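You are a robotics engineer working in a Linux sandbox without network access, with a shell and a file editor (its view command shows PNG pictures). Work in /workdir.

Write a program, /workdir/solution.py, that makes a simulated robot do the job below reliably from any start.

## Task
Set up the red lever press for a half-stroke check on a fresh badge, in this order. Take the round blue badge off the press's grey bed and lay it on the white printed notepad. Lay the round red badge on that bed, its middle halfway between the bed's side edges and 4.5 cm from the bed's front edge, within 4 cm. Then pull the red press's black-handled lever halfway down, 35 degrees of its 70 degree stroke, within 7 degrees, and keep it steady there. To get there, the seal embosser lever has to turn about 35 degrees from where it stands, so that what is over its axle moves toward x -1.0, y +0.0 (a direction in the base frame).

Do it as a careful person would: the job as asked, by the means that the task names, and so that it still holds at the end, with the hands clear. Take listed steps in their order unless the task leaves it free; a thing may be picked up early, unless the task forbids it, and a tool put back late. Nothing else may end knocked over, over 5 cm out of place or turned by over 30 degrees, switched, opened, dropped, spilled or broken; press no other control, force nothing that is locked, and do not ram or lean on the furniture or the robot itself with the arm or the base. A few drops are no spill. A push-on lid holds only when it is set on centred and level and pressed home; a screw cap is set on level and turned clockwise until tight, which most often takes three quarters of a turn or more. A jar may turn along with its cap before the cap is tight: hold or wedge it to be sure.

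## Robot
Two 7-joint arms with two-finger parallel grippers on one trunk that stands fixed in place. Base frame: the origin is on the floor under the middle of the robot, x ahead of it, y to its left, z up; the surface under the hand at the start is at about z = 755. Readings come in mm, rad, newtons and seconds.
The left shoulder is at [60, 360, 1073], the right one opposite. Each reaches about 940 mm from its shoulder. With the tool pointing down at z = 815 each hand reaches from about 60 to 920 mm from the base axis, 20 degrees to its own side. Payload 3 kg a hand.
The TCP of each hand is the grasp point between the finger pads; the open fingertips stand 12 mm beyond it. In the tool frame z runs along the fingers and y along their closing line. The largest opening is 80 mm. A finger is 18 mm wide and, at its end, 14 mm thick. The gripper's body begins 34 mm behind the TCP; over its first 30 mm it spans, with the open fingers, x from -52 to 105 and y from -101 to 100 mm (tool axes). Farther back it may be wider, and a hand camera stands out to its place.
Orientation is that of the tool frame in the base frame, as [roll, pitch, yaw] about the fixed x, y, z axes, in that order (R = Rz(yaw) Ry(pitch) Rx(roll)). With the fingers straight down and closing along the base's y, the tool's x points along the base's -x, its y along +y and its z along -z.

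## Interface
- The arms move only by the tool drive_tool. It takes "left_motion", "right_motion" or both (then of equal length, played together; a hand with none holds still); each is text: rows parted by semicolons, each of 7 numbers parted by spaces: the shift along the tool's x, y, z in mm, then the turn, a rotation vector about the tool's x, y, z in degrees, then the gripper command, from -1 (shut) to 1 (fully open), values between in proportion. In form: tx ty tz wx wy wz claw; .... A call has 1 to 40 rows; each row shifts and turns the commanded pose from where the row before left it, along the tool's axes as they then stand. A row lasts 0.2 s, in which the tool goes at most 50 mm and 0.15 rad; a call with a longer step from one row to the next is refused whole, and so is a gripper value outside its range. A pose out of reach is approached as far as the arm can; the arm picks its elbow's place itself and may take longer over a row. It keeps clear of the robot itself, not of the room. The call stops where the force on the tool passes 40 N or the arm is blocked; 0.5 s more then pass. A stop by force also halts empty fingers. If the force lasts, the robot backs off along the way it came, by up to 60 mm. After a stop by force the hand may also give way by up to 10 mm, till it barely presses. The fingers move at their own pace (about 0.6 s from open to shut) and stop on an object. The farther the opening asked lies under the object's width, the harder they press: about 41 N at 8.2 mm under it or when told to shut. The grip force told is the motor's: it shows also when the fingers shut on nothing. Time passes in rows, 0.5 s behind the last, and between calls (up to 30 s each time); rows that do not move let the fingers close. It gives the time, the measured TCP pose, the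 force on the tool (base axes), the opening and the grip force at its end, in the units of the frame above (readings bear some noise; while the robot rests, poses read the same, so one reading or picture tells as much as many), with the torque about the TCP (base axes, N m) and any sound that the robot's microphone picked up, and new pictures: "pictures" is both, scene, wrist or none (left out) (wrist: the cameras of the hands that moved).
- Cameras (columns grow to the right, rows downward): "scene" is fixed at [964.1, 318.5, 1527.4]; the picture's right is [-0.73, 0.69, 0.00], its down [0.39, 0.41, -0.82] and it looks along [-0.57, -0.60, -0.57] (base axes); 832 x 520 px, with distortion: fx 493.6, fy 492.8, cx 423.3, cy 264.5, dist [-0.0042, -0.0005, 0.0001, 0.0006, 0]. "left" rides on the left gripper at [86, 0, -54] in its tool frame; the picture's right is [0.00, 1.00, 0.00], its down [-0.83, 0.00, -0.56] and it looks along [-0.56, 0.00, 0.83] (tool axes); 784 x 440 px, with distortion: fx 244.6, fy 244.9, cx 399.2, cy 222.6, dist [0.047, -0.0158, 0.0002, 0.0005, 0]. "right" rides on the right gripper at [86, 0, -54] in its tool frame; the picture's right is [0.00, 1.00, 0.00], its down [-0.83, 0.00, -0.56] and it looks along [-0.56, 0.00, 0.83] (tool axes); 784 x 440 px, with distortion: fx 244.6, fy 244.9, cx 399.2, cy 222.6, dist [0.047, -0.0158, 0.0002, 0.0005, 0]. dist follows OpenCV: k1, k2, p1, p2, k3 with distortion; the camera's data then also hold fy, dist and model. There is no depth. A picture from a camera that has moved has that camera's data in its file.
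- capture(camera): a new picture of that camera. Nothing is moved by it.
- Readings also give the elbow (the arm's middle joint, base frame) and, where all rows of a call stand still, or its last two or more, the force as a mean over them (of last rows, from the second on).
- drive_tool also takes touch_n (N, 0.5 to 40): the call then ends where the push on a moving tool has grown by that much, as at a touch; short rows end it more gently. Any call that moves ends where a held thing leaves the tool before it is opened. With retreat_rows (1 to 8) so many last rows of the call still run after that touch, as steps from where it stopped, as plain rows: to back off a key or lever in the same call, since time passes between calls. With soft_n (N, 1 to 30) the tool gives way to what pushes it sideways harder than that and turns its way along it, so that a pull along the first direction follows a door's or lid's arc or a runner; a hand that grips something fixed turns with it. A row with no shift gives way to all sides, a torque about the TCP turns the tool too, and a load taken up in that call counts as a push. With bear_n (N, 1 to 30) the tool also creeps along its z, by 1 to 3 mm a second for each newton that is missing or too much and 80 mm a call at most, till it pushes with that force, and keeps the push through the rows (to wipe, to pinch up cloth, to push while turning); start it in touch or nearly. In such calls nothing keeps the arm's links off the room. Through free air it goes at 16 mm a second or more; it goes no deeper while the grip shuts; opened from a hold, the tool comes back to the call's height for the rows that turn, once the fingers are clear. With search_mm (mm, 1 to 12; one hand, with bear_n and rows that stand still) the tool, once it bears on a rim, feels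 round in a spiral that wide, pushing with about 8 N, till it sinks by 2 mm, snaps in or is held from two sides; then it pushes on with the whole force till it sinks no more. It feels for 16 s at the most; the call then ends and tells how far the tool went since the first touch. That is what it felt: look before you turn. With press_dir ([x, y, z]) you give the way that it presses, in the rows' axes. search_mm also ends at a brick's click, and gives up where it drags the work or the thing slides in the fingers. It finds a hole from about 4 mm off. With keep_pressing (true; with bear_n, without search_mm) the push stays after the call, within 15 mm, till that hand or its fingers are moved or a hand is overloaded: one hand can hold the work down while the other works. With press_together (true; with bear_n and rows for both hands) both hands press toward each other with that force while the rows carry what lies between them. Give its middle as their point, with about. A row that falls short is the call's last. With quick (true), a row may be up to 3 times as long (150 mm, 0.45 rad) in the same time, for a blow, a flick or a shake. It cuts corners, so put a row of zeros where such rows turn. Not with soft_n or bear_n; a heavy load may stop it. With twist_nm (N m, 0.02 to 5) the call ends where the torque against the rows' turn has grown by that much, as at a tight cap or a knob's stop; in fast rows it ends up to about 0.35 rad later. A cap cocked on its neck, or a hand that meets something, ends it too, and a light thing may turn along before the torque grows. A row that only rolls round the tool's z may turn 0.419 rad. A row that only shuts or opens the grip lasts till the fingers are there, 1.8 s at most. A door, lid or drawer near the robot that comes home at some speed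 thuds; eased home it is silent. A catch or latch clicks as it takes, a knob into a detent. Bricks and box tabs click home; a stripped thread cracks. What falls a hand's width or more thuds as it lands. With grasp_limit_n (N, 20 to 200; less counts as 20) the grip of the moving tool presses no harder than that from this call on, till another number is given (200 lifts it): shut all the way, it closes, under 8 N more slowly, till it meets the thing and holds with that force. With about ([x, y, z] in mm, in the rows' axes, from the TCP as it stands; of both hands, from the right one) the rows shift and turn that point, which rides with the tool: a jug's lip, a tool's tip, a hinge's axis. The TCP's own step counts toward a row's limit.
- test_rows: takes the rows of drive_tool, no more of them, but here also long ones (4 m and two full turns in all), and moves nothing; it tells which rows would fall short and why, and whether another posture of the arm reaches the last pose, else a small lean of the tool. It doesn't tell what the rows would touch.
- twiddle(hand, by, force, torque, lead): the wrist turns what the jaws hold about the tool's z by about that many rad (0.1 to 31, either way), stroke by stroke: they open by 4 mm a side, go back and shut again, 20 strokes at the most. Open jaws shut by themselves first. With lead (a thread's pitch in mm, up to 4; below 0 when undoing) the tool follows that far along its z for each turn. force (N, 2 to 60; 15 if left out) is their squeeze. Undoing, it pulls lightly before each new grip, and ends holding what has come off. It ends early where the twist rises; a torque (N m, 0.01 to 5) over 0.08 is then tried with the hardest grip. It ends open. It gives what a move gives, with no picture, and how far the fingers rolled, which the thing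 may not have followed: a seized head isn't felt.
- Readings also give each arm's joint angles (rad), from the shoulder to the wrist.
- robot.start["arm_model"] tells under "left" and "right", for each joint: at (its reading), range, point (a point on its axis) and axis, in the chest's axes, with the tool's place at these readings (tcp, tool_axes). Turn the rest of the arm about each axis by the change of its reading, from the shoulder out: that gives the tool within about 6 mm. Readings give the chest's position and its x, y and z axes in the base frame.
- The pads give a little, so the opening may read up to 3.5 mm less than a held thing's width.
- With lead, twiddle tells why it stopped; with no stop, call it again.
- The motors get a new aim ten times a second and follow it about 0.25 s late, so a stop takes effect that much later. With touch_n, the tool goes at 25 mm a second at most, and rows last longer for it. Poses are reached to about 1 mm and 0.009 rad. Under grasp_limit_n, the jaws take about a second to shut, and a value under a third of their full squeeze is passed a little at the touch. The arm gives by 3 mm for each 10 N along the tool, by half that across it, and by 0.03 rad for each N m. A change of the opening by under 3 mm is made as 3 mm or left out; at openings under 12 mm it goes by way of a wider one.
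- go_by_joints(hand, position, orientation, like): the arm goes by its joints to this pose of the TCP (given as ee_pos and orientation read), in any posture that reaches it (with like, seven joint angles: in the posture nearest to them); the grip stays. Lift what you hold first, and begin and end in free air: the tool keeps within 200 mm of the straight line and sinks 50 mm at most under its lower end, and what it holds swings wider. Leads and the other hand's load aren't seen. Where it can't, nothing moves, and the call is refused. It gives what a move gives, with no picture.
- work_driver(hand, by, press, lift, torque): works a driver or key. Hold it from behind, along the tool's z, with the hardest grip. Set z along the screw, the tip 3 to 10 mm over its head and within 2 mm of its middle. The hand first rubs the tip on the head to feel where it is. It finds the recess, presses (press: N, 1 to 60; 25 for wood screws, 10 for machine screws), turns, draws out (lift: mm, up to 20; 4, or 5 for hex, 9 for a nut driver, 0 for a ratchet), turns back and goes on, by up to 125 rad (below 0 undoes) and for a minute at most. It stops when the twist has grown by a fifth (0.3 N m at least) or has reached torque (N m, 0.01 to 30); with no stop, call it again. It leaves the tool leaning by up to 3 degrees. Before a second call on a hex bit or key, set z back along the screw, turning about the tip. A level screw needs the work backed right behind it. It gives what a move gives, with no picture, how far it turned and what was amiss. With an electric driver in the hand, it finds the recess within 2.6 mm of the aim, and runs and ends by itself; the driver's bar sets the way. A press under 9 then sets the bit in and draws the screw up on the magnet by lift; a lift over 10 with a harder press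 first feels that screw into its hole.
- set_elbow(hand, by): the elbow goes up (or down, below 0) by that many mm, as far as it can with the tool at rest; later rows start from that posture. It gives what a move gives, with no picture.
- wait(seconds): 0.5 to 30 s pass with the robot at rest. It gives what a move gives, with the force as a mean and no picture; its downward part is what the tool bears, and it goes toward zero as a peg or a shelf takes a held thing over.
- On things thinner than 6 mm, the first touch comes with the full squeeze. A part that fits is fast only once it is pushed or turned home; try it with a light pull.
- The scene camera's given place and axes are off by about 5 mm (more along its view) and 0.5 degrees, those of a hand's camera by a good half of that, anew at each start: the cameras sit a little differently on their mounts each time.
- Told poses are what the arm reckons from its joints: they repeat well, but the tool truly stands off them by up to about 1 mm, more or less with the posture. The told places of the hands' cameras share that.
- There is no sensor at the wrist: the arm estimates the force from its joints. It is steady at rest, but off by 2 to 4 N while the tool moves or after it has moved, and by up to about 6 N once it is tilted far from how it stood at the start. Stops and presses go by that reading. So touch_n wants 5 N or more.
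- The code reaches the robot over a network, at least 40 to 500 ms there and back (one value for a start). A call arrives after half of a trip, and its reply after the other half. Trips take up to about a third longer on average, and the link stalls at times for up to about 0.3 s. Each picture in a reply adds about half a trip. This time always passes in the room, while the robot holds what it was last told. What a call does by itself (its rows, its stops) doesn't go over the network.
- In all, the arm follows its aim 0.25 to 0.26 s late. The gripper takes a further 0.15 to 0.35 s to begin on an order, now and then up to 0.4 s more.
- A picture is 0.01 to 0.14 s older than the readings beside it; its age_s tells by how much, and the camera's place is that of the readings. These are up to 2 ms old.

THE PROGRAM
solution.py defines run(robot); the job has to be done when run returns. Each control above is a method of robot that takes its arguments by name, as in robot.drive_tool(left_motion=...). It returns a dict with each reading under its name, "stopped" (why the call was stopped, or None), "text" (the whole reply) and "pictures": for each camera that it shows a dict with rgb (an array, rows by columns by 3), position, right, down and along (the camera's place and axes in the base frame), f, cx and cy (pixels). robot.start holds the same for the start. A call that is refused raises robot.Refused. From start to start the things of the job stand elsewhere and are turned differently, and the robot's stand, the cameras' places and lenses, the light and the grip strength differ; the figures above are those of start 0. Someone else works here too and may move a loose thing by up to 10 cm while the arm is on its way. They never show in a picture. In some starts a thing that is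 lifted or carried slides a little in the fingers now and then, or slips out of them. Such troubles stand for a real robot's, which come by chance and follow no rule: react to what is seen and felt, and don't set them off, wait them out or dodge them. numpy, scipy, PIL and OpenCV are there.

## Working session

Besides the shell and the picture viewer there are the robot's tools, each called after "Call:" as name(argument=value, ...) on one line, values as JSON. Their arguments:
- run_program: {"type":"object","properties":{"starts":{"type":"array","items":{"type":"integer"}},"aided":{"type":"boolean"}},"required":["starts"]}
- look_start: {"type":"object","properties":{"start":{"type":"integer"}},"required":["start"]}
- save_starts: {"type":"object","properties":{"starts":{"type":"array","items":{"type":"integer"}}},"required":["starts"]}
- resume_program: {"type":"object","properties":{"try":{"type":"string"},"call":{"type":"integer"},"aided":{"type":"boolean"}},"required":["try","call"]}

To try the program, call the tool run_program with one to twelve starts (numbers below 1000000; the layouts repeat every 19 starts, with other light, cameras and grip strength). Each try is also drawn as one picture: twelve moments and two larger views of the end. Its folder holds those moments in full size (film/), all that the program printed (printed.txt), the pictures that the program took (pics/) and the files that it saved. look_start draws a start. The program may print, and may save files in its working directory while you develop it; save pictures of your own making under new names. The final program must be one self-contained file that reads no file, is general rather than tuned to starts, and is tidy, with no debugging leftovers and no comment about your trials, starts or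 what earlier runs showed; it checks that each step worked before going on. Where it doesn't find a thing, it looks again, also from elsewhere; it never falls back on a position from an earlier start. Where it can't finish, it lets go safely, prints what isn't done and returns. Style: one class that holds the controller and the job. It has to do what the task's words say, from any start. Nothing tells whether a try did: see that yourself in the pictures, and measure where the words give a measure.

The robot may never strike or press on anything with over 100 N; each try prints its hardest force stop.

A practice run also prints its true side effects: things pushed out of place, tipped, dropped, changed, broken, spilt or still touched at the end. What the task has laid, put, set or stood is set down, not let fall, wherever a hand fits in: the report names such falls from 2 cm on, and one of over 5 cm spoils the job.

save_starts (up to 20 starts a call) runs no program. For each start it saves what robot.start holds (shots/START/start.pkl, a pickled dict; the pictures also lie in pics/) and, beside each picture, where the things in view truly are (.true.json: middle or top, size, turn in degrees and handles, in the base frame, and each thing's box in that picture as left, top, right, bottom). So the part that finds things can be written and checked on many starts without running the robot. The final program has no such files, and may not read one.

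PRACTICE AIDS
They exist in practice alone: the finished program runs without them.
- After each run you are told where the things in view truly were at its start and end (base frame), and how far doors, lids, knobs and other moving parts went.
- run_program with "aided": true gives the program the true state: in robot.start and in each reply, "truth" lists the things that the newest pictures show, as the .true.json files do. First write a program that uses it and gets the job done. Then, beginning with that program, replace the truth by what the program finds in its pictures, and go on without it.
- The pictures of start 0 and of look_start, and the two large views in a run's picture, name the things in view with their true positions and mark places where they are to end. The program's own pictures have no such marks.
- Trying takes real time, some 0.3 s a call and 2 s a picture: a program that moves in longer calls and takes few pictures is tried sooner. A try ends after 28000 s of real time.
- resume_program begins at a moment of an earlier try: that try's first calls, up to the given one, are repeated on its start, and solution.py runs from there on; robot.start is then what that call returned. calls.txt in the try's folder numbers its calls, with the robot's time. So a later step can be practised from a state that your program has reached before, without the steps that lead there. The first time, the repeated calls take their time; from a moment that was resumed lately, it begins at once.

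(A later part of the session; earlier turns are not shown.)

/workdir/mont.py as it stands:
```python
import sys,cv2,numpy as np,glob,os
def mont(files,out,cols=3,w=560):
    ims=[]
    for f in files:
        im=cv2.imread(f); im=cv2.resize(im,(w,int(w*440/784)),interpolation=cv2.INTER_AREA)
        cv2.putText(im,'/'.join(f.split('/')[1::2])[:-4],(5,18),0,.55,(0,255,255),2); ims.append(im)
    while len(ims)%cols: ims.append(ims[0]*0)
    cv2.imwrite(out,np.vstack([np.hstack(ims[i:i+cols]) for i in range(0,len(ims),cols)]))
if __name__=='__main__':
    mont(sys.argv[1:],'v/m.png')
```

```bash
cd /workdir && sed -n 300,490p core.py
```

```text
        across = np.cross(line - pic["position"], line[-1] - line[0])
        across /= np.linalg.norm(across, axis=1, keepdims=True)
        colours, seen = sample(pic, line[:, None] + across[:, None] * offsets[:, None])
        light = np.log(colours.max(-1) + 10.0)
        contrast = light[:, [0, -1]] - light[:, 1:-1].max(1, keepdims=True)
        scores.append(np.mean(np.tanh(contrast / 0.5) * seen[:, [0, -1]], 0).min())
    scores = np.array(scores)
    peak = (scores >= min(0.8 * scores.max(), scores.max())) & (np.abs(angles - angles[scores.argmax()]) < 4)
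    return angles[peak].mean(), scores.max()


def raised_points(pics, centre, half):
    """Points on things that stand up from the table, by a plane sweep through the first picture."""
    eye = pics[0]["position"]
    ground = level_grid(centre, TABLE, half, 2.0)
    shares = np.arange(0.0, 200.0, 6.0) / (eye[2] - TABLE)

    def detail(pic, points):
        colours, seen = sample(pic, points)
        light = cv2.GaussianBlur(np.log(colours + 25.0), (0, 0), 0.8)
        return light - cv2.GaussianBlur(light, (0, 0), 3.0), cv2.erode(seen.astype(np.uint8), np.ones((9, 9))) > 0

    reference, usable = detail(pics[0], ground)
    costs = []
    for share in shares:
        others = [detail(pic, ground + (eye - ground) * share) for pic in pics[1:]]
        mismatch = np.mean([np.abs(texture - reference).mean(-1) for texture, _ in others], 0)
        costs.append(np.where(np.all([seen for _, seen in others], 0), cv2.blur(mismatch, (7, 7)), np.inf))
    costs = np.array(costs)
    flat, best, energy = costs[:3].min(0), costs.min(0), cv2.blur(np.abs(reference).mean(-1), (7, 7))
    raised = usable & np.isfinite(flat) & (best < 0.6 * flat) & (best < 0.55 * energy) & (energy > 0.025)
    raised = cv2.morphologyEx(raised.astype(np.uint8), cv2.MORPH_OPEN, np.ones((3, 3))) > 0
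    points = (ground + (eye - ground) * shares[costs.argmin(0)][..., None])[raised]
    return np.unique(np.round(points / 6.0), axis=0) * 6.0


# ---------------------------------------------------------------- the job

class Unfinished(Exception):
    """A step could not be done."""


class PressJob:
    def __init__(self, robot):
        self.robot = robot
        self.readings = dict(robot.start)
        self.claw = {"left": OPEN, "right": OPEN}
        self.shift = {"left": np.zeros(3), "right": np.zeros(3)}
        self.press = None
        self.pad = None
        self.badge = {"blue": None, "red": None}
        self.clutter = np.zeros((0, 3))
        self.todo = ["lay the blue badge on the notepad", "lay the red badge on the bed", "set the lever to half stroke"]

    # ------------------------------------------------------------ controller

    def frame(self, hand):
        """The measured TCP and tool axes."""
        return (np.array(self.readings[f"{hand}_ee_pos"], float),
                Rotation.from_euler("xyz", self.readings[f"{hand}_orientation"]).as_matrix())

    def pose(self, hand):
        place, axes = self.frame(hand)
        upright = axes @ FINGERS_DOWN
        return np.r_[place, np.degrees([np.arctan2(-upright[0, 1], upright[1, 1]), np.arcsin(upright[2, 0])])]

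    def rows(self, hand, path):
        """The motion argument that leads the hand from where it is through the poses."""
        (place, axes), rows = self.frame(hand), []
        for pose in path:
            turn = Rotation.from_matrix(axes.T @ tool_axes(pose)).as_rotvec(degrees=True)
            rows.append(" ".join(f"{value:.3f}" for value in (*(pose[:3] - place) @ axes, *turn, self.claw[hand])))
            place, axes = pose[:3], tool_axes(pose)
        return {f"{hand}_motion": "; ".join(rows)}

    def follow(self, hand, path, **options):
        """Drive through the poses, one a row. False where the robot stopped on the way."""
        for first in range(0, len(path), 40):
            reply = self.robot.drive_tool(**self.rows(hand, path[first:first + 40]), **options)
            self.readings.update(reply)
            if reply["stopped"]:
                return False
        return True

    def move(self, hand, *poses, step=45.0):
        return self.follow(hand, between([self.pose(hand), *poses], step, 7.5, ease=True))

    def feel(self, hand, pose, step=1.5):
        """Creep toward a pose. True where the hand touched something on the way."""
        return not self.follow(hand, between([self.pose(hand), pose], step, 2.0), touch_n=TOUCH_N)

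    def grip(self, hand, claw):
        self.claw[hand] = claw
        self.readings.update(self.robot.drive_tool(**{f"{hand}_motion": f"0 0 0 0 0 0 {claw}"}))

    def holds(self, hand, width):
        return self.claw[hand] == SHUT and -7.0 < self.readings[f"{hand}_gripper_width"] - width < 3.0

    def wait(self, seconds):
        self.readings.update(self.robot.wait(seconds=seconds))

    def in_reach(self, hand, poses):
        path = between([self.pose(hand), *poses], 400.0, 45.0)
        try:
            return "every row is in reach" in self.robot.test_rows(**self.rows(hand, path))["text"]
        except self.robot.Refused:
            return False

    def rise(self, hand):
        """Leave the work along the fingers and go up above everything on the table."""
        pose = self.pose(hand)
        if pose[2] < TRAVEL_Z - 10:
            away = backed_off(pose, np.clip(TABLE + 170 - pose[2], 0.0, 100.0))
            self.move(hand, away, at_height(away, TRAVEL_Z))

    def travel(self, hand, pose):
        """Go to a pose by way of the free air above the table."""
        self.rise(hand)
        if not self.move(hand, at_height(pose, max(pose[2], TRAVEL_Z)), pose):
            raise Unfinished(f"the {hand} arm was stopped on its way")

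    def park(self, hand):
        self.travel(hand, np.array([350.0, 340.0 if hand == "left" else -500.0, TRAVEL_Z + 50, 0.0, 0.0]))

    # ------------------------------------------------------------ looking

    def look(self, camera):
        """A new picture; a hand's camera is put at its true place, and a held badge is masked."""
        pic = prepare(self.robot.capture(camera=camera)["pictures"][camera], camera != "scene")
        if camera != "scene":
            place, axes = self.frame(camera)
            pic["position"] = pic["position"] + axes @ self.shift[camera]
            if self.claw[camera] == SHUT:
                held = project(pic, place + corners(((-32, 32), (-36, 36), (-4, 22))) @ axes.T)
                cv2.fillConvexPoly(pic["clear"], cv2.convexHull(held.astype(np.int32)), 0)
        return pic

    def calibrate(self, hand):
        """Park a hand and find its camera's true place from two pictures of its own fingers."""
        views = [(prepare(self.robot.start["pictures"][hand], True), *self.frame(hand))]
        self.park(hand)
        self.shift[hand] = camera_shift(views + [(self.look(hand), *self.frame(hand))])

    def overhead(self, spot):
        """A pose high up whose camera looks down on a spot."""
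        return np.array([np.clip(spot[0] - 15, 300.0, 640.0), spot[1], TRAVEL_Z, 0.0, -12.0])

    def support(self, spot):
        """Height of the surface under a spot."""
        if self.press is not None and over(PRESS_BASE, to_frame(self.press, spot)):
            return TABLE + BED_HEIGHT
        return TABLE + PAD_THICK * self.on_pad(spot)

    def on_pad(self, spot, margin=0.0):
        outline = [(-side / 2, side / 2) for side in PAD_SIZE]
        return self.pad is not None and bool(over(outline, to_frame(self.pad, spot), margin))

    def spot_badge(self, pic, name, near, reach):
        """Note where a picture shows the badge, as the spot that it rests on. False if it doesn't."""
        best, quality = None, 0.5
        for level in (TABLE + BED_HEIGHT,) if self.press is None else (TABLE, TABLE + BED_HEIGHT):
            for centre, _ in badge_fits(pic, name, near, level + BADGE_THICK, reach):
                rest = level if self.press is None else self.support(centre)
                centre, fit = fit_badge(pic, name, np.r_[centre[:2], rest + BADGE_THICK])
                if abs(rest - level) < BED_HEIGHT / 2 and fit > quality:
                    best, quality = np.r_[centre[:2], rest], fit
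        if best is not None:
            self.badge[name] = best
        return best is not None

    def spot_pad(self, pic, near, reach):
        pad, quality = fit_pad(pic, near, reach)
        if quality > 0.55:
            self.pad = pad
        return quality > 0.55

    def search(self, hand, what, spot, last_seen):
        """Look for a thing with every camera and from place after place, till the hand sees it from above.

        spot(picture, near, reach) notes the thing if the picture shows it; last_seen() is its noted place.
        """
        sweep = [(x, y) for x in (430.0, 620.0) for y in ((0, 250, -200) if hand == "left" else (-400, -150, -600))]
        for lookout in [None] + sweep:
            if lookout is not None:
                self.travel(hand, self.overhead(lookout))
            cameras = [hand] if lookout is not None else [hand, "left" if hand == "right" else "right", "scene"]
            if any(spot(self.look(camera), WORK_CENTRE, WORK_REACH) for camera in cameras):
                self.travel(hand, self.overhead(last_seen()))
                if spot(self.look(hand), last_seen(), 120.0):
                    return
        raise Unfinished(f"the {what} was not found")
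```

Call:
run_program(starts=[1,2,3,5,6,7,8,9,10,11,12,13], aided=true)

```text
start 1: the program ran to its end; ended at 105 s after 75 calls; force stops 0; side effects: none; picture: runs/005_start1/film.png
truly, at the start (base frame, mm): blue badge blank middle [546.0, -200.0, 799.0], turned -90.0 degrees; pad of statements middle [449.0, -428.0, 758.0], turned 117.0 degrees; red badge blank middle [393.0, 44.0, 759.0], turned -126.0 degrees; seal embosser bed top [591.0, -200.0, 795.0], turned -90.0 degrees; seal embosser lever middle [650.0, -254.0, 1010.0], turned to 0.0 degrees (shut 0.0, open 70.0); badge press lever middle [770.0, -404.0, 1013.0], turned to 0.0 degrees (shut 0.0, open 70.0)
truly, at the end (base frame, mm): blue badge blank middle [445.0, -421.0, 765.0], turned -90.0 degrees; pad of statements middle [449.0, -428.0, 758.0], turned 117.0 degrees; red badge blank middle [540.0, -195.0, 799.0], turned -125.0 degrees; seal embosser bed top [591.0, -200.0, 795.0], turned -90.0 degrees; seal embosser lever middle [650.0, -254.0, 1010.0], turned to 0.0 degrees (shut 0.0, open 70.0); black fuser gear middle [450.0, -665.0, 817.0], turned -90.0 degrees; old mains adapter middle [450.0, -665.0, 784.0], turned -90.0 degrees; black binder clip middle [550.0, -665.0, 820.0], turned -30.0 degrees; old mains adapter middle [550.0, -665.0, 784.0], turned -90.0 degrees; seal embosser ram middle [630.0, -200.0, 837.0], slid to -1.0 (shut -1.0, open 31.0); pickup roller middle [450.0, -740.0, 827.0], turned -60.0 degrees; seal embosser middle [620.0, -200.0, 838.0], turned -90.0 degrees; old mains adapter middle [450.0, -740.0, 784.0], turned -90.0 degrees; red flowered tin middle [550.0, -705.0, 797.0], turned -90.0 degrees; black binder clip middle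 [650.0, -665.0, 820.0], turned 30.0 degrees; badge press lever middle [770.0, -404.0, 1013.0], turned to 0.0 degrees (shut 0.0, open 70.0)
truly, parts that move: seal embosser lever turns from 0 (shut) to 70 (open) degrees: 0 at the start, 0 to 0 on the way, 0 at the end; badge press lever turns from 0 (shut) to 70 (open) degrees: 0 at the start, 0 to 0 on the way, 0 at the end; seal embosser ram slides from -1 (shut) to 31 (open) mm: -1 at the start, -1 to -1 on the way, -1 at the end; badge press ram slides from -1 (shut) to 31 (open) mm: -1 at the start, -1 to -1 on the way, -1 at the end; cream cabinet top drawer key turns from 0 (shut) to 90 (open) degrees: -0 at the start, -0 to -0 on the way, -0 at the end; cream cabinet top drawer slides from 0 (shut) to 285 (open) mm: 0 at the start, 0 to 0 on the way, 0 at the end
Stopped: the lever's handle was not found. Not done: set the lever to half stroke.

start 2: the program ran to its end; ended at 159 s after 79 calls; force stops 1, the hardest at 40 N; side effects: none; picture: runs/005_start2/film.png
truly, at the start (base frame, mm): blue badge blank middle [496.0, -150.0, 799.0], turned -90.0 degrees; pad of statements middle [462.0, -422.0, 758.0], turned -28.0 degrees; red badge blank middle [389.0, 187.0, 759.0], turned -90.0 degrees; seal embosser bed top [541.0, -150.0, 795.0], turned -90.0 degrees; seal embosser lever middle [600.0, -204.0, 1010.0], turned to 0.0 degrees (shut 0.0, open 70.0); badge press lever middle [720.0, -354.0, 1013.0], turned to 0.0 degrees (shut 0.0, open 70.0)
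truly, at the end (base frame, mm): blue badge blank middle [461.0, -424.0, 765.0], turned -135.0 degrees; pad of statements middle [462.0, -422.0, 758.0], turned -28.0 degrees; red badge blank middle [498.0, -152.0, 799.0], turned -135.0 degrees; seal embosser bed top [541.0, -150.0, 795.0], turned -90.0 degrees; seal embosser lever middle [527.0, -204.0, 986.0], turned to 35.8 degrees (shut 0.0, open 70.0); badge press lever middle [720.0, -354.0, 1013.0], turned to 0.0 degrees (shut 0.0, open 70.0)
truly, parts that move: seal embosser lever turns from 0 (shut) to 70 (open) degrees: 0 at the start, 0 to 35.8 on the way, 35.8 at the end; badge press lever turns from 0 (shut) to 70 (open) degrees: 0 at the start, 0 to 0 on the way, 0 at the end; seal embosser ram slides from -1 (shut) to 31 (open) mm: -1 at the start, -1 to 14.4 on the way, 14.4 at the end; badge press ram slides from -1 (shut) to 31 (open) mm: -1 at the start, -1 to -1 on the way, -1 at the end; cream cabinet top drawer key turns from 0 (shut) to 90 (open) degrees: -0 at the start, -0 to -0 on the way, -0 at the end; cream cabinet top drawer slides from 0 (shut) to 285 (open) mm: 0 at the start, 0 to 0 on the way, 0 at the end; cream cabinet middle drawer slides from 0 (shut) to 285 (open) mm: 0 at the start, 0 to 0 on the way, 0 at the end
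Done: blue badge on the notepad, red badge on the bed, lever at half stroke.

start 3: the program ran to its end; ended at 218 s after 111 calls; force stops 0; side effects: none; picture: runs/005_start3/film.png
truly, at the start (base frame, mm): blue badge blank middle [496.0, -150.0, 799.0], turned -90.0 degrees; pad of statements middle [441.0, -440.0, 758.0], turned -30.0 degrees; red badge blank middle [364.0, 213.0, 759.0], turned 153.0 degrees; seal embosser bed top [541.0, -150.0, 795.0], turned -90.0 degrees; seal embosser lever middle [600.0, -204.0, 1010.0], turned to 0.0 degrees (shut 0.0, open 70.0); badge press lever middle [720.0, -354.0, 1013.0], turned to 0.0 degrees (shut 0.0, open 70.0)
truly, at the end (base frame, mm): blue badge blank middle [439.0, -441.0, 765.0], turned -120.0 degrees; pad of statements middle [441.0, -440.0, 758.0], turned -30.0 degrees; red badge blank middle [498.0, -149.0, 799.0], turned 153.0 degrees; seal embosser bed top [541.0, -150.0, 795.0], turned -90.0 degrees; seal embosser lever middle [528.0, -204.0, 987.0], turned to 35.0 degrees (shut 0.0, open 70.0); badge press lever middle [720.0, -354.0, 1013.0], turned to 0.0 degrees (shut 0.0, open 70.0)
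truly, parts that move: seal embosser lever turns from 0 (shut) to 70 (open) degrees: 0 at the start, 0 to 35 on the way, 35 at the end; badge press lever turns from 0 (shut) to 70 (open) degrees: 0 at the start, 0 to 0 on the way, 0 at the end; seal embosser ram slides from -1 (shut) to 31 (open) mm: -1 at the start, -1 to 14 on the way, 14 at the end; badge press ram slides from -1 (shut) to 31 (open) mm: -1 at the start, -1 to -1 on the way, -1 at the end; cream cabinet top drawer key turns from 0 (shut) to 90 (open) degrees: -0 at the start, -0 to -0 on the way, -0 at the end; cream cabinet top drawer slides from 0 (shut) to 285 (open) mm: 0 at the start, 0 to 0 on the way, 0 at the end; cream cabinet middle drawer slides from 0 (shut) to 285 (open) mm: 0 at the start, 0 to 0 on the way, 0 at the end
Done: blue badge on the notepad, red badge on the bed, lever at half stroke.

start 5: the program ran to its end; ended at 95 s after 74 calls; force stops 0; side effects: none; picture: runs/005_start5/film.png
truly, at the start (base frame, mm): blue badge blank middle [496.0, -200.0, 799.0], turned -90.0 degrees; pad of statements middle [479.0, -462.0, 758.0], turned 176.0 degrees; red badge blank middle [481.0, -48.0, 759.0], turned -150.0 degrees; seal embosser bed top [541.0, -200.0, 795.0], turned -90.0 degrees; seal embosser lever middle [600.0, -254.0, 1010.0], turned to 0.0 degrees (shut 0.0, open 70.0)
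truly, at the end (base frame, mm): blue badge blank middle [478.0, -463.0, 765.0], turned -85.0 degrees; pad of statements middle [479.0, -462.0, 758.0], turned 176.0 degrees; red badge blank middle [498.0, -200.0, 799.0], turned -120.0 degrees; seal embosser bed top [541.0, -200.0, 795.0], turned -90.0 degrees; seal embosser lever middle [600.0, -254.0, 1010.0], turned to 0.0 degrees (shut 0.0, open 70.0); black fuser gear middle [400.0, -665.0, 817.0], turned -90.0 degrees; black binder clip middle [500.0, -665.0, 820.0], turned -30.0 degrees; old mains adapter middle [400.0, -665.0, 784.0], turned -90.0 degrees; old mains adapter middle [500.0, -665.0, 784.0], turned -90.0 degrees; black binder clip middle [600.0, -665.0, 820.0], turned 30.0 degrees; badge press lever middle [720.0, -404.0, 1013.0], turned to 0.0 degrees (shut 0.0, open 70.0); red flowered tin middle [500.0, -705.0, 797.0], turned -90.0 degrees; pickup roller middle [400.0, -740.0, 827.0], turned -60.0 degrees; badge press ram middle [700.0, -340.0, 840.0], slid to -1.0 (shut -1.0, open 31.0); old mains adapter middle [600.0, -665.0, 784.0], turned -90.0 degrees; white drive gear middle [500.0, -740.0, 817.0], turned 0.0 degrees
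truly, parts that move: seal embosser lever turns from 0 (shut) to 70 (open) degrees: 0 at the start, 0 to 0 on the way, 0 at the end; badge press lever turns from 0 (shut) to 70 (open) degrees: 0 at the start, 0 to 0 on the way, 0 at the end; seal embosser ram slides from -1 (shut) to 31 (open) mm: -1 at the start, -1 to -1 on the way, -1 at the end; badge press ram slides from -1 (shut) to 31 (open) mm: -1 at the start, -1 to -1 on the way, -1 at the end; cream cabinet top drawer key turns from 0 (shut) to 90 (open) degrees: -0 at the start, -0 to -0 on the way, -0 at the end; cream cabinet top drawer slides from 0 (shut) to 285 (open) mm: 0 at the start, 0 to 0 on the way, 0 at the end
Stopped: the lever's handle was not found. Not done: set the lever to half stroke.

start 6: the program ran to its end; ended at 141 s after 79 calls; force stops 0; side effects: none; picture: runs/005_start6/film.png
truly, at the start (base frame, mm): blue badge blank middle [546.0, -150.0, 799.0], turned -90.0 degrees; pad of statements middle [440.0, -344.0, 758.0], turned 67.0 degrees; red badge blank middle [408.0, -107.0, 759.0], turned -93.0 degrees; seal embosser bed top [591.0, -150.0, 795.0], turned -90.0 degrees; seal embosser lever middle [650.0, -204.0, 1010.0], turned to 0.0 degrees (shut 0.0, open 70.0); badge press lever middle [770.0, -354.0, 1013.0], turned to 0.0 degrees (shut 0.0, open 70.0)
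truly, at the end (base frame, mm): blue badge blank middle [439.0, -344.0, 765.0], turned -150.0 degrees; pad of statements middle [440.0, -344.0, 758.0], turned 67.0 degrees; red badge blank middle [549.0, -151.0, 799.0], turned -78.0 degrees; seal embosser bed top [591.0, -150.0, 795.0], turned -90.0 degrees; seal embosser lever middle [578.0, -204.0, 987.0], turned to 35.2 degrees (shut 0.0, open 70.0); badge press lever middle [770.0, -354.0, 1013.0], turned to 0.0 degrees (shut 0.0, open 70.0)
truly, parts that move: seal embosser lever turns from 0 (shut) to 70 (open) degrees: 0 at the start, 0 to 35.2 on the way, 35.2 at the end; badge press lever turns from 0 (shut) to 70 (open) degrees: 0 at the start, 0 to 0 on the way, 0 at the end; seal embosser ram slides from -1 (shut) to 31 (open) mm: -1 at the start, -1 to 14.1 on the way, 14.1 at the end; badge press ram slides from -1 (shut) to 31 (open) mm: -1 at the start, -1 to -1 on the way, -1 at the end; cream cabinet top drawer key turns from 0 (shut) to 90 (open) degrees: -0 at the start, -0 to -0 on the way, -0 at the end; cream cabinet top drawer slides from 0 (shut) to 285 (open) mm: 0 at the start, 0 to 0 on the way, 0 at the end; cream cabinet middle drawer slides from 0 (shut) to 285 (open) mm: 0 at the start, 0 to 0 on the way, 0 at the end
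Done: blue badge on the notepad, red badge on the bed, lever at half stroke.

start 7: the program ran to its end; ended at 113 s after 85 calls; force stops 0; side effects: none; picture: runs/005_start7/film.png
truly, at the start (base frame, mm): blue badge blank middle [496.0, -150.0, 799.0], turned -90.0 degrees; pad of statements middle [402.0, -362.0, 758.0], turned -64.0 degrees; red badge blank middle [387.0, 150.0, 759.0], turned 106.0 degrees; seal embosser bed top [541.0, -150.0, 795.0], turned -90.0 degrees; seal embosser lever middle [600.0, -204.0, 1010.0], turned to 0.0 degrees (shut 0.0, open 70.0); badge press lever middle [720.0, -354.0, 1013.0], turned to 0.0 degrees (shut 0.0, open 70.0)
truly, at the end (base frame, mm): blue badge blank middle [399.0, -363.0, 765.0], turned -84.0 degrees; pad of statements middle [402.0, -362.0, 758.0], turned -64.0 degrees; red badge blank middle [499.0, -150.0, 799.0], turned 32.0 degrees; seal embosser bed top [541.0, -150.0, 795.0], turned -90.0 degrees; seal embosser lever middle [600.0, -204.0, 1010.0], turned to 0.0 degrees (shut 0.0, open 70.0); black fuser gear middle [400.0, -615.0, 817.0], turned -90.0 degrees; black binder clip middle [500.0, -615.0, 820.0], turned -30.0 degrees; old mains adapter middle [500.0, -615.0, 784.0], turned -90.0 degrees; seal embosser ram middle [580.0, -150.0, 837.0], slid to -1.0 (shut -1.0, open 31.0); seal embosser middle [570.0, -150.0, 838.0], turned -90.0 degrees; red flowered tin middle [500.0, -655.0, 797.0], turned -90.0 degrees; badge press ram middle [700.0, -290.0, 840.0], slid to -1.0 (shut -1.0, open 31.0); old mains adapter middle [400.0, -690.0, 784.0], turned -90.0 degrees; black binder clip middle [600.0, -615.0, 820.0], turned 30.0 degrees; old mains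 adapter middle [600.0, -615.0, 784.0], turned -90.0 degrees; white drive gear middle [500.0, -690.0, 817.0], turned 0.0 degrees
truly, parts that move: seal embosser lever turns from 0 (shut) to 70 (open) degrees: 0 at the start, 0 to 0 on the way, 0 at the end; badge press lever turns from 0 (shut) to 70 (open) degrees: 0 at the start, 0 to 0 on the way, 0 at the end; seal embosser ram slides from -1 (shut) to 31 (open) mm: -1 at the start, -1 to -1 on the way, -1 at the end; badge press ram slides from -1 (shut) to 31 (open) mm: -1 at the start, -1 to -1 on the way, -1 at the end; cream cabinet top drawer key turns from 0 (shut) to 90 (open) degrees: -0 at the start, -0 to -0 on the way, -0 at the end; cream cabinet top drawer slides from 0 (shut) to 285 (open) mm: 0 at the start, 0 to 0 on the way, 0 at the end
Stopped: the lever's handle was not found. Not done: set the lever to half stroke.

start 8: the program ran to its end; ended at 162 s after 79 calls; force stops 0; side effects: none; picture: runs/005_start8/film.png
truly, at the start (base frame, mm): blue badge blank middle [546.0, -150.0, 799.0], turned -90.0 degrees; pad of statements middle [451.0, -320.0, 758.0], turned 127.0 degrees; red badge blank middle [466.0, 28.0, 759.0], turned 114.0 degrees; seal embosser bed top [591.0, -150.0, 795.0], turned -90.0 degrees; seal embosser lever middle [650.0, -204.0, 1010.0], turned to 0.0 degrees (shut 0.0, open 70.0); seal embosser ram middle [630.0, -150.0, 837.0], slid to -1.0 (shut -1.0, open 31.0); badge press lever middle [770.0, -354.0, 1013.0], turned to 0.0 degrees (shut 0.0, open 70.0)
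truly, at the end (base frame, mm): blue badge blank middle [450.0, -323.0, 765.0], turned -135.0 degrees; pad of statements middle [451.0, -320.0, 758.0], turned 127.0 degrees; red badge blank middle [550.0, -150.0, 799.0], turned 27.0 degrees; seal embosser bed top [591.0, -150.0, 795.0], turned -90.0 degrees; seal embosser lever middle [577.0, -204.0, 987.0], turned to 35.4 degrees (shut 0.0, open 70.0); badge press lever middle [770.0, -354.0, 1013.0], turned to 0.0 degrees (shut 0.0, open 70.0)
truly, parts that move: seal embosser lever turns from 0 (shut) to 70 (open) degrees: 0 at the start, 0 to 35.4 on the way, 35.4 at the end; seal embosser ram slides from -1 (shut) to 31 (open) mm: -1 at the start, -1 to 14.2 on the way, 14.2 at the end; badge press lever turns from 0 (shut) to 70 (open) degrees: 0 at the start, 0 to 0 on the way, 0 at the end; badge press ram slides from -1 (shut) to 31 (open) mm: -1 at the start, -1 to -1 on the way, -1 at the end; cream cabinet top drawer key turns from 0 (shut) to 90 (open) degrees: -0 at the start, -0 to -0 on the way, -0 at the end; cream cabinet top drawer slides from 0 (shut) to 285 (open) mm: 0 at the start, 0 to 0 on the way, 0 at the end; cream cabinet middle drawer slides from 0 (shut) to 285 (open) mm: 0 at the start, 0 to 0 on the way, 0 at the end
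Done: blue badge on the notepad, red badge on the bed, lever at half stroke.

start 9: the program ran to its end; ended at 183 s after 115 calls; force stops 0; side effects: none; picture: runs/005_start9/film.png
truly, at the start (base frame, mm): blue badge blank middle [496.0, -200.0, 799.0], turned -90.0 degrees; pad of statements middle [398.0, -431.0, 758.0], turned -68.0 degrees; red badge blank middle [364.0, 155.0, 759.0], turned -116.0 degrees; seal embosser bed top [541.0, -200.0, 795.0], turned -90.0 degrees; seal embosser lever middle [600.0, -254.0, 1010.0], turned to 0.0 degrees (shut 0.0, open 70.0); badge press lever middle [720.0, -404.0, 1013.0], turned to 0.0 degrees (shut 0.0, open 70.0)
truly, at the end (base frame, mm): blue badge blank middle [399.0, -431.0, 765.0], turned -85.0 degrees; pad of statements middle [398.0, -431.0, 758.0], turned -68.0 degrees; red badge blank middle [501.0, -199.0, 799.0], turned -99.0 degrees; seal embosser bed top [541.0, -200.0, 795.0], turned -90.0 degrees; seal embosser lever middle [530.0, -254.0, 989.0], turned to 33.9 degrees (shut 0.0, open 70.0); badge press lever middle [720.0, -404.0, 1013.0], turned to 0.0 degrees (shut 0.0, open 70.0)
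truly, parts that move: seal embosser lever turns from 0 (shut) to 70 (open) degrees: 0 at the start, 0 to 33.9 on the way, 33.9 at the end; badge press lever turns from 0 (shut) to 70 (open) degrees: 0 at the start, 0 to 0 on the way, 0 at the end; seal embosser ram slides from -1 (shut) to 31 (open) mm: -1 at the start, -1 to 13.5 on the way, 13.5 at the end; badge press ram slides from -1 (shut) to 31 (open) mm: -1 at the start, -1 to -1 on the way, -1 at the end; cream cabinet top drawer key turns from 0 (shut) to 90 (open) degrees: -0 at the start, -0 to -0 on the way, -0 at the end; cream cabinet top drawer slides from 0 (shut) to 285 (open) mm: 0 at the start, 0 to 0 on the way, 0 at the end
Done: blue badge on the notepad, red badge on the bed, lever at half stroke.

start 10: the program ran to its end; ended at 166 s after 98 calls; force stops 0; side effects: none; picture: runs/005_start10/film.png
truly, at the start (base frame, mm): blue badge blank middle [546.0, -150.0, 799.0], turned -90.0 degrees; pad of statements middle [523.0, -437.0, 758.0], turned -51.0 degrees; red badge blank middle [517.0, -6.0, 759.0], turned 125.0 degrees; seal embosser bed top [591.0, -150.0, 795.0], turned -90.0 degrees; seal embosser lever middle [650.0, -204.0, 1010.0], turned to 0.0 degrees (shut 0.0, open 70.0); badge press lever middle [770.0, -354.0, 1013.0], turned to 0.0 degrees (shut 0.0, open 70.0)
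truly, at the end (base frame, mm): blue badge blank middle [524.0, -436.0, 765.0], turned -151.0 degrees; pad of statements middle [523.0, -437.0, 758.0], turned -51.0 degrees; red badge blank middle [552.0, -150.0, 799.0], turned 155.0 degrees; seal embosser bed top [591.0, -150.0, 795.0], turned -90.0 degrees; seal embosser lever middle [577.0, -204.0, 987.0], turned to 35.5 degrees (shut 0.0, open 70.0); badge press lever middle [770.0, -354.0, 1013.0], turned to 0.0 degrees (shut 0.0, open 70.0)
truly, parts that move: seal embosser lever turns from 0 (shut) to 70 (open) degrees: 0 at the start, 0 to 35.5 on the way, 35.5 at the end; badge press lever turns from 0 (shut) to 70 (open) degrees: 0 at the start, 0 to 0 on the way, 0 at the end; seal embosser ram slides from -1 (shut) to 31 (open) mm: -1 at the start, -1 to 14.2 on the way, 14.2 at the end; badge press ram slides from -1 (shut) to 31 (open) mm: -1 at the start, -1 to -1 on the way, -1 at the end; cream cabinet top drawer key turns from 0 (shut) to 90 (open) degrees: -0 at the start, -0 to -0 on the way, -0 at the end; cream cabinet top drawer slides from 0 (shut) to 285 (open) mm: 0 at the start, 0 to 0 on the way, 0 at the end
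Done: blue badge on the notepad, red badge on the bed, lever at half stroke.

start 11: the program ran to its end; ended at 161 s after 100 calls; force stops 0; side effects: none; picture: runs/005_start11/film.png
truly, at the start (base frame, mm): blue badge blank middle [446.0, -150.0, 799.0], turned -90.0 degrees; pad of statements middle [392.0, -444.0, 758.0], turned -40.0 degrees; red badge blank middle [328.0, -95.0, 759.0], turned 29.0 degrees; seal embosser bed top [491.0, -150.0, 795.0], turned -90.0 degrees; seal embosser lever middle [550.0, -204.0, 1010.0], turned to 0.0 degrees (shut 0.0, open 70.0); badge press lever middle [670.0, -354.0, 1013.0], turned to 0.0 degrees (shut 0.0, open 70.0)
truly, at the end (base frame, mm): blue badge blank middle [391.0, -443.0, 765.0], turned -135.0 degrees; pad of statements middle [392.0, -444.0, 758.0], turned -40.0 degrees; red badge blank middle [447.0, -149.0, 799.0], turned 29.0 degrees; seal embosser bed top [491.0, -150.0, 795.0], turned -90.0 degrees; seal embosser lever middle [477.0, -204.0, 986.0], turned to 35.7 degrees (shut 0.0, open 70.0); badge press lever middle [670.0, -354.0, 1013.0], turned to 0.0 degrees (shut 0.0, open 70.0)
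truly, parts that move: seal embosser lever turns from 0 (shut) to 70 (open) degrees: 0 at the start, 0 to 35.7 on the way, 35.7 at the end; badge press lever turns from 0 (shut) to 70 (open) degrees: 0 at the start, 0 to 0 on the way, 0 at the end; seal embosser ram slides from -1 (shut) to 31 (open) mm: -1 at the start, -1 to 14.3 on the way, 14.3 at the end; badge press ram slides from -1 (shut) to 31 (open) mm: -1 at the start, -1 to -1 on the way, -1 at the end; cream cabinet top drawer key turns from 0 (shut) to 90 (open) degrees: -0 at the start, -0 to -0 on the way, -0 at the end; cream cabinet top drawer slides from 0 (shut) to 285 (open) mm: 0 at the start, 0 to 0 on the way, 0 at the end; cream cabinet middle drawer slides from 0 (shut) to 285 (open) mm: 0 at the start, 0 to 0 on the way, 0 at the end
Done: blue badge on the notepad, red badge on the bed, lever at half stroke.

start 12: the program ran to its end; ended at 202 s after 111 calls; force stops 0; side effects: none; picture: runs/005_start12/film.png
truly, at the start (base frame, mm): blue badge blank middle [496.0, -150.0, 799.0], turned -90.0 degrees; pad of statements middle [412.0, -335.0, 758.0], turned 32.0 degrees; red badge blank middle [534.0, 233.0, 759.0], turned -44.0 degrees; seal embosser bed top [541.0, -150.0, 795.0], turned -90.0 degrees; seal embosser lever middle [600.0, -204.0, 1010.0], turned to 0.0 degrees (shut 0.0, open 70.0); badge press lever middle [720.0, -354.0, 1013.0], turned to 0.0 degrees (shut 0.0, open 70.0)
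truly, at the end (base frame, mm): blue badge blank middle [409.0, -334.0, 765.0], turned -120.0 degrees; pad of statements middle [412.0, -335.0, 758.0], turned 32.0 degrees; red badge blank middle [500.0, -151.0, 799.0], turned -100.0 degrees; seal embosser bed top [541.0, -150.0, 795.0], turned -90.0 degrees; seal embosser lever middle [525.0, -204.0, 985.0], turned to 36.6 degrees (shut 0.0, open 70.0); badge press lever middle [720.0, -354.0, 1013.0], turned to 0.0 degrees (shut 0.0, open 70.0)
truly, parts that move: seal embosser lever turns from 0 (shut) to 70 (open) degrees: 0 at the start, 0 to 36.6 on the way, 36.6 at the end; badge press lever turns from 0 (shut) to 70 (open) degrees: 0 at the start, 0 to 0 on the way, 0 at the end; seal embosser ram slides from -1 (shut) to 31 (open) mm: -1 at the start, -1 to 14.7 on the way, 14.7 at the end; badge press ram slides from -1 (shut) to 31 (open) mm: -1 at the start, -1 to -1 on the way, -1 at the end; cream cabinet top drawer key turns from 0 (shut) to 90 (open) degrees: -0 at the start, -0 to -0 on the way, -0 at the end; cream cabinet top drawer slides from 0 (shut) to 285 (open) mm: 0 at the start, 0 to 0 on the way, 0 at the end; cream cabinet middle drawer slides from 0 (shut) to 285 (open) mm: 0 at the start, 0 to 0 on the way, 0 at the end
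Done: blue badge on the notepad, red badge on the bed, lever at half stroke.

start 13: the program ran to its end; ended at 161 s after 90 calls; force stops 0; side effects: none; picture: runs/005_start13/film.png
truly, at the start (base frame, mm): blue badge blank middle [546.0, -150.0, 799.0], turned -90.0 degrees; pad of statements middle [463.0, -371.0, 758.0], turned 35.0 degrees; red badge blank middle [658.0, -24.0, 759.0], turned 112.0 degrees; seal embosser bed top [591.0, -150.0, 795.0], turned -90.0 degrees; seal embosser lever middle [650.0, -204.0, 1010.0], turned to 0.0 degrees (shut 0.0, open 70.0); badge press lever middle [770.0, -354.0, 1013.0], turned to 0.0 degrees (shut 0.0, open 70.0)
truly, at the end (base frame, mm): blue badge blank middle [461.0, -373.0, 765.0], turned -90.0 degrees; pad of statements middle [463.0, -371.0, 758.0], turned 35.0 degrees; red badge blank middle [549.0, -151.0, 799.0], turned -175.0 degrees; seal embosser bed top [591.0, -150.0, 795.0], turned -90.0 degrees; seal embosser lever middle [578.0, -204.0, 987.0], turned to 34.8 degrees (shut 0.0, open 70.0); badge press lever middle [770.0, -354.0, 1013.0], turned to 0.0 degrees (shut 0.0, open 70.0)
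truly, parts that move: seal embosser lever turns from 0 (shut) to 70 (open) degrees: 0 at the start, 0 to 34.8 on the way, 34.8 at the end; badge press lever turns from 0 (shut) to 70 (open) degrees: 0 at the start, 0 to 0 on the way, 0 at the end; seal embosser ram slides from -1 (shut) to 31 (open) mm: -1 at the start, -1 to 13.9 on the way, 13.9 at the end; badge press ram slides from -1 (shut) to 31 (open) mm: -1 at the start, -1 to -1 on the way, -1 at the end; cream cabinet top drawer key turns from 0 (shut) to 90 (open) degrees: -0 at the start, -0 to -0 on the way, -0 at the end; cream cabinet top drawer slides from 0 (shut) to 285 (open) mm: 0 at the start, 0 to 0 on the way, 0 at the end
Done: blue badge on the notepad, red badge on the bed, lever at half stroke.
```

```bash
cd /workdir && grep -H "fit_lever" runs/005_*/log.txt | sed 's/cpu.*//' | awk '{print $1,$4}' | tr '\n' ';'; echo; grep -H STOP runs/005_start2/log.txt | cut -c1-260; ls runs/005_start1/pics | tail -8
```

```text
runs/005_start1/log.txt: (-6.25,0.00);runs/005_start1/log.txt: (-6.25,0.00);runs/005_start1/log.txt: (-6.25,0.00);runs/005_start10/log.txt: (0.00,0.91);runs/005_start10/log.txt: (35.00,0.89);runs/005_start10/log.txt: (34.75,0.89);runs/005_start11/log.txt: (-0.50,0.90);runs/005_start11/log.txt: (36.25,0.87);runs/005_start11/log.txt: (36.25,0.87);runs/005_start12/log.txt: (-1.50,0.86);runs/005_start12/log.txt: (36.25,0.86);runs/005_start12/log.txt: (36.25,0.86);runs/005_start13/log.txt: (0.00,0.98);runs/005_start13/log.txt: (34.25,0.96);runs/005_start13/log.txt: (34.25,0.96);runs/005_start2/log.txt: (-0.50,0.96);runs/005_start2/log.txt: (35.75,0.90);runs/005_start2/log.txt: (35.75,0.90);runs/005_start3/log.txt: (-0.25,0.94);runs/005_start3/log.txt: (34.50,0.96);runs/005_start3/log.txt: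 (34.50,0.96);runs/005_start5/log.txt: (-6.25,0.00);runs/005_start5/log.txt: (-6.25,0.00);runs/005_start5/log.txt: (-6.25,0.00);runs/005_start6/log.txt: (-0.25,0.96);runs/005_start6/log.txt: (34.75,0.96);runs/005_start6/log.txt: (34.75,0.96);runs/005_start7/log.txt: (-6.25,0.00);runs/005_start7/log.txt: (-6.25,0.00);runs/005_start7/log.txt: (-6.25,0.00);runs/005_start8/log.txt: (-0.25,0.95);runs/005_start8/log.txt: (35.50,0.92);runs/005_start8/log.txt: (35.50,0.92);runs/005_start9/log.txt: (0.75,0.96);runs/005_start9/log.txt: (34.25,0.96);runs/005_start9/log.txt: (34.25,0.96);
runs/005_start2/log.txt:#26 t41.3 r n14 ['touch_n'] p[493.0, -150.6, 809.2] F[0.2, 0.5, 2.5] w80.1 q[-0.08, 0.38, 0.4, 2.46, -1.22, 0.23, 1.46] STOP stopped in row 9 (right hand): the force on the tool passed its limit at 40 N (the readings are from after the
runs/005_start2/log.txt:#34 t57.4 r n11 ['touch_n'] p[459.3, -423.0, 776.4] F[0.0, 0.7, 0.9] w56.4 q[-0.34, 0.35, 0.02, 2.57, -1.63, 0.13, 2.08] STOP stopped in row 6 (right hand): the force on the tool changed by as much as was asked; the commanded pose now l
runs/005_start2/log.txt:#55 t88.3 l n14 ['touch_n'] p[387.1, 186.6, 769.2] F[1.5, -1.8, 1.6] w80.1 q[-1.8, -0.41, 2.42, 2.79, -0.21, 0.01, 1.65] STOP stopped in row 9 (left hand): the force on the tool changed by as much as was asked; the commanded pose now li
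runs/005_start2/log.txt:#60 t101.9 l n11 ['touch_n'] p[495.3, -151.6, 809.8] F[1.4, -0.9, 2.0] w56.2 q[-1.73, -0.79, 2.6, 1.84, 0.32, 0.48, 0.76] STOP stopped in row 7 (left hand): the force on the tool changed by as much as was asked; the commanded pose now l
077_left.json
077_left.png
083_right.json
083_right.png
086_right.json
086_right.png
090_right.json
090_right.png
```

```bash
cd /workdir && tail -14 runs/005_start1/log.txt | cut -c1-200; python3 mont.py runs/005_start1/pics/083_right.png runs/005_start1/pics/086_right.png runs/005_start5/pics/$(ls runs/005_start5/pics | grep png | tail -3 | head -1) runs/005_start7/pics/$(ls runs/005_start7/pics | grep png | tail -3 | head -1); grep -H "fit_press\|camera_shift" runs/005_*/log.txt | sed 's/cpu.*//'
```

```text
#68 capture right
  look(right) -> {..}  cpu 0.0
    fit_lever -> (-6.25,0.00) cpu 0.0
#69 t99.9 r n10 [] p[397.3, -421.7, 946.3] F[2.1, -0.5, 2.3] w79.9 q[1.59, 0.3, -2.05, 2.57, -2.38, -0.58, 2.06] 
#70 t100.9 r n20 [] p[398.5, -421.3, 947.4] F[1.6, 0.4, 2.1] w79.9 q[1.63, 0.28, -2.08, 2.57, -2.41, -0.57, 2.08] 
#71 capture right
  look(right) -> {..}  cpu 0.0
    fit_lever -> (-6.25,0.00) cpu 0.0
#72 t102.2 r n10 [] p[398.2, -421.6, 950.0] F[1.8, -0.5, 1.2] w79.9 q[1.65, 0.29, -2.11, 2.57, -2.39, -0.57, 2.06] 
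#73 t103.2 r n20 [] p[399.9, -421.0, 950.9] F[2.2, -0.8, 0.8] w79.9 q[1.65, 0.28, -2.1, 2.57, -2.4, -0.58, 2.05] 
#74 capture right
  look(right) -> {..}  cpu 0.0
    fit_lever -> (-6.25,0.00) cpu 0.0
#75 t104.5 r n10 [] p[399.8, -420.9, 953.1] F[2.6, -0.9, 0.2] w79.9 q[1.69, 0.28, -2.13, 2.56, -2.42, -0.57, 2.08] 
runs/005_start1/log.txt:    camera_shift -> [0.3, -0.9, -3.6] 
runs/005_start1/log.txt:    camera_shift -> [4.8, 3.0, -4.8] 
runs/005_start1/log.txt:    fit_press -> ([497.7, -194.7, -0.2],0.60) 
runs/005_start10/log.txt:    camera_shift -> [-1.5, 0.3, 0.3] 
runs/005_start10/log.txt:    camera_shift -> [-3.0, 0.9, 3.9] 
runs/005_start10/log.txt:    fit_press -> ([507.1, -149.7, -0.2],0.49) 
runs/005_start11/log.txt:    camera_shift -> [2.1, 0.3, 1.5] 
runs/005_start11/log.txt:    camera_shift -> [-1.2, 3.9, 1.5] 
runs/005_start11/log.txt:    fit_press -> ([404.9, -148.9, -0.0],0.45) 
runs/005_start12/log.txt:    camera_shift -> [2.4, -2.1, -3.3] 
runs/005_start12/log.txt:    camera_shift -> [1.2, -2.4, -0.9] 
runs/005_start12/log.txt:    fit_press -> ([454.1, -149.8, -0.5],0.41) 
runs/005_start13/log.txt:    camera_shift -> [-2.7, -1.2, -3.0] 
runs/005_start13/log.txt:    camera_shift -> [-0.9, -0.9, -3.0] 
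runs/005_start13/log.txt:    fit_press -> ([504.8, -150.7, 0.0],0.52) 
runs/005_start2/log.txt:    camera_shift -> [-0.3, -0.9, -7.5] 
runs/005_start2/log.txt:    camera_shift -> [-0.3, -1.8, 0.0] 
runs/005_start2/log.txt:    fit_press -> ([454.8, -151.4, 0.0],0.60) 
runs/005_start3/log.txt:    camera_shift -> [-3.9, -0.9, 6.0] 
runs/005_start3/log.txt:    camera_shift -> [-0.6, 2.4, -4.5] 
runs/005_start3/log.txt:    fit_press -> ([454.0, -149.5, -0.3],0.63) 
runs/005_start5/log.txt:    camera_shift -> [1.8, -2.7, -1.2] 
runs/005_start5/log.txt:    camera_shift -> [-0.3, -0.6, -2.4] 
runs/005_start5/log.txt:    fit_press -> ([455.5, -200.4, 0.1],0.77) 
runs/005_start6/log.txt:    camera_shift -> [0.3, -0.9, -1.5] 
runs/005_start6/log.txt:    camera_shift -> [2.7, -1.2, 0.9] 
runs/005_start6/log.txt:    fit_press -> ([505.9, -150.2, -0.1],0.69) 
runs/005_start7/log.txt:    camera_shift -> [-2.7, -1.2, 3.9] 
runs/005_start7/log.txt:    camera_shift -> [0.9, -1.8, -2.4] 
runs/005_start7/log.txt:    fit_press -> ([455.2, -149.8, -0.2],0.68) 
runs/005_start8/log.txt:    camera_shift -> [-2.7, -0.9, 4.5] 
runs/005_start8/log.txt:    camera_shift -> [0.9, -2.4, -5.4] 
runs/005_start8/log.txt:    fit_press -> ([505.5, -150.5, 0.1],0.61) 
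runs/005_start9/log.txt:    camera_shift -> [-3.3, -0.3, 0.3] 
runs/005_start9/log.txt:    camera_shift -> [0.9, 0.3, -2.7] 
runs/005_start9/log.txt:    fit_press -> ([457.1, -198.7, -0.3],0.71) 
```

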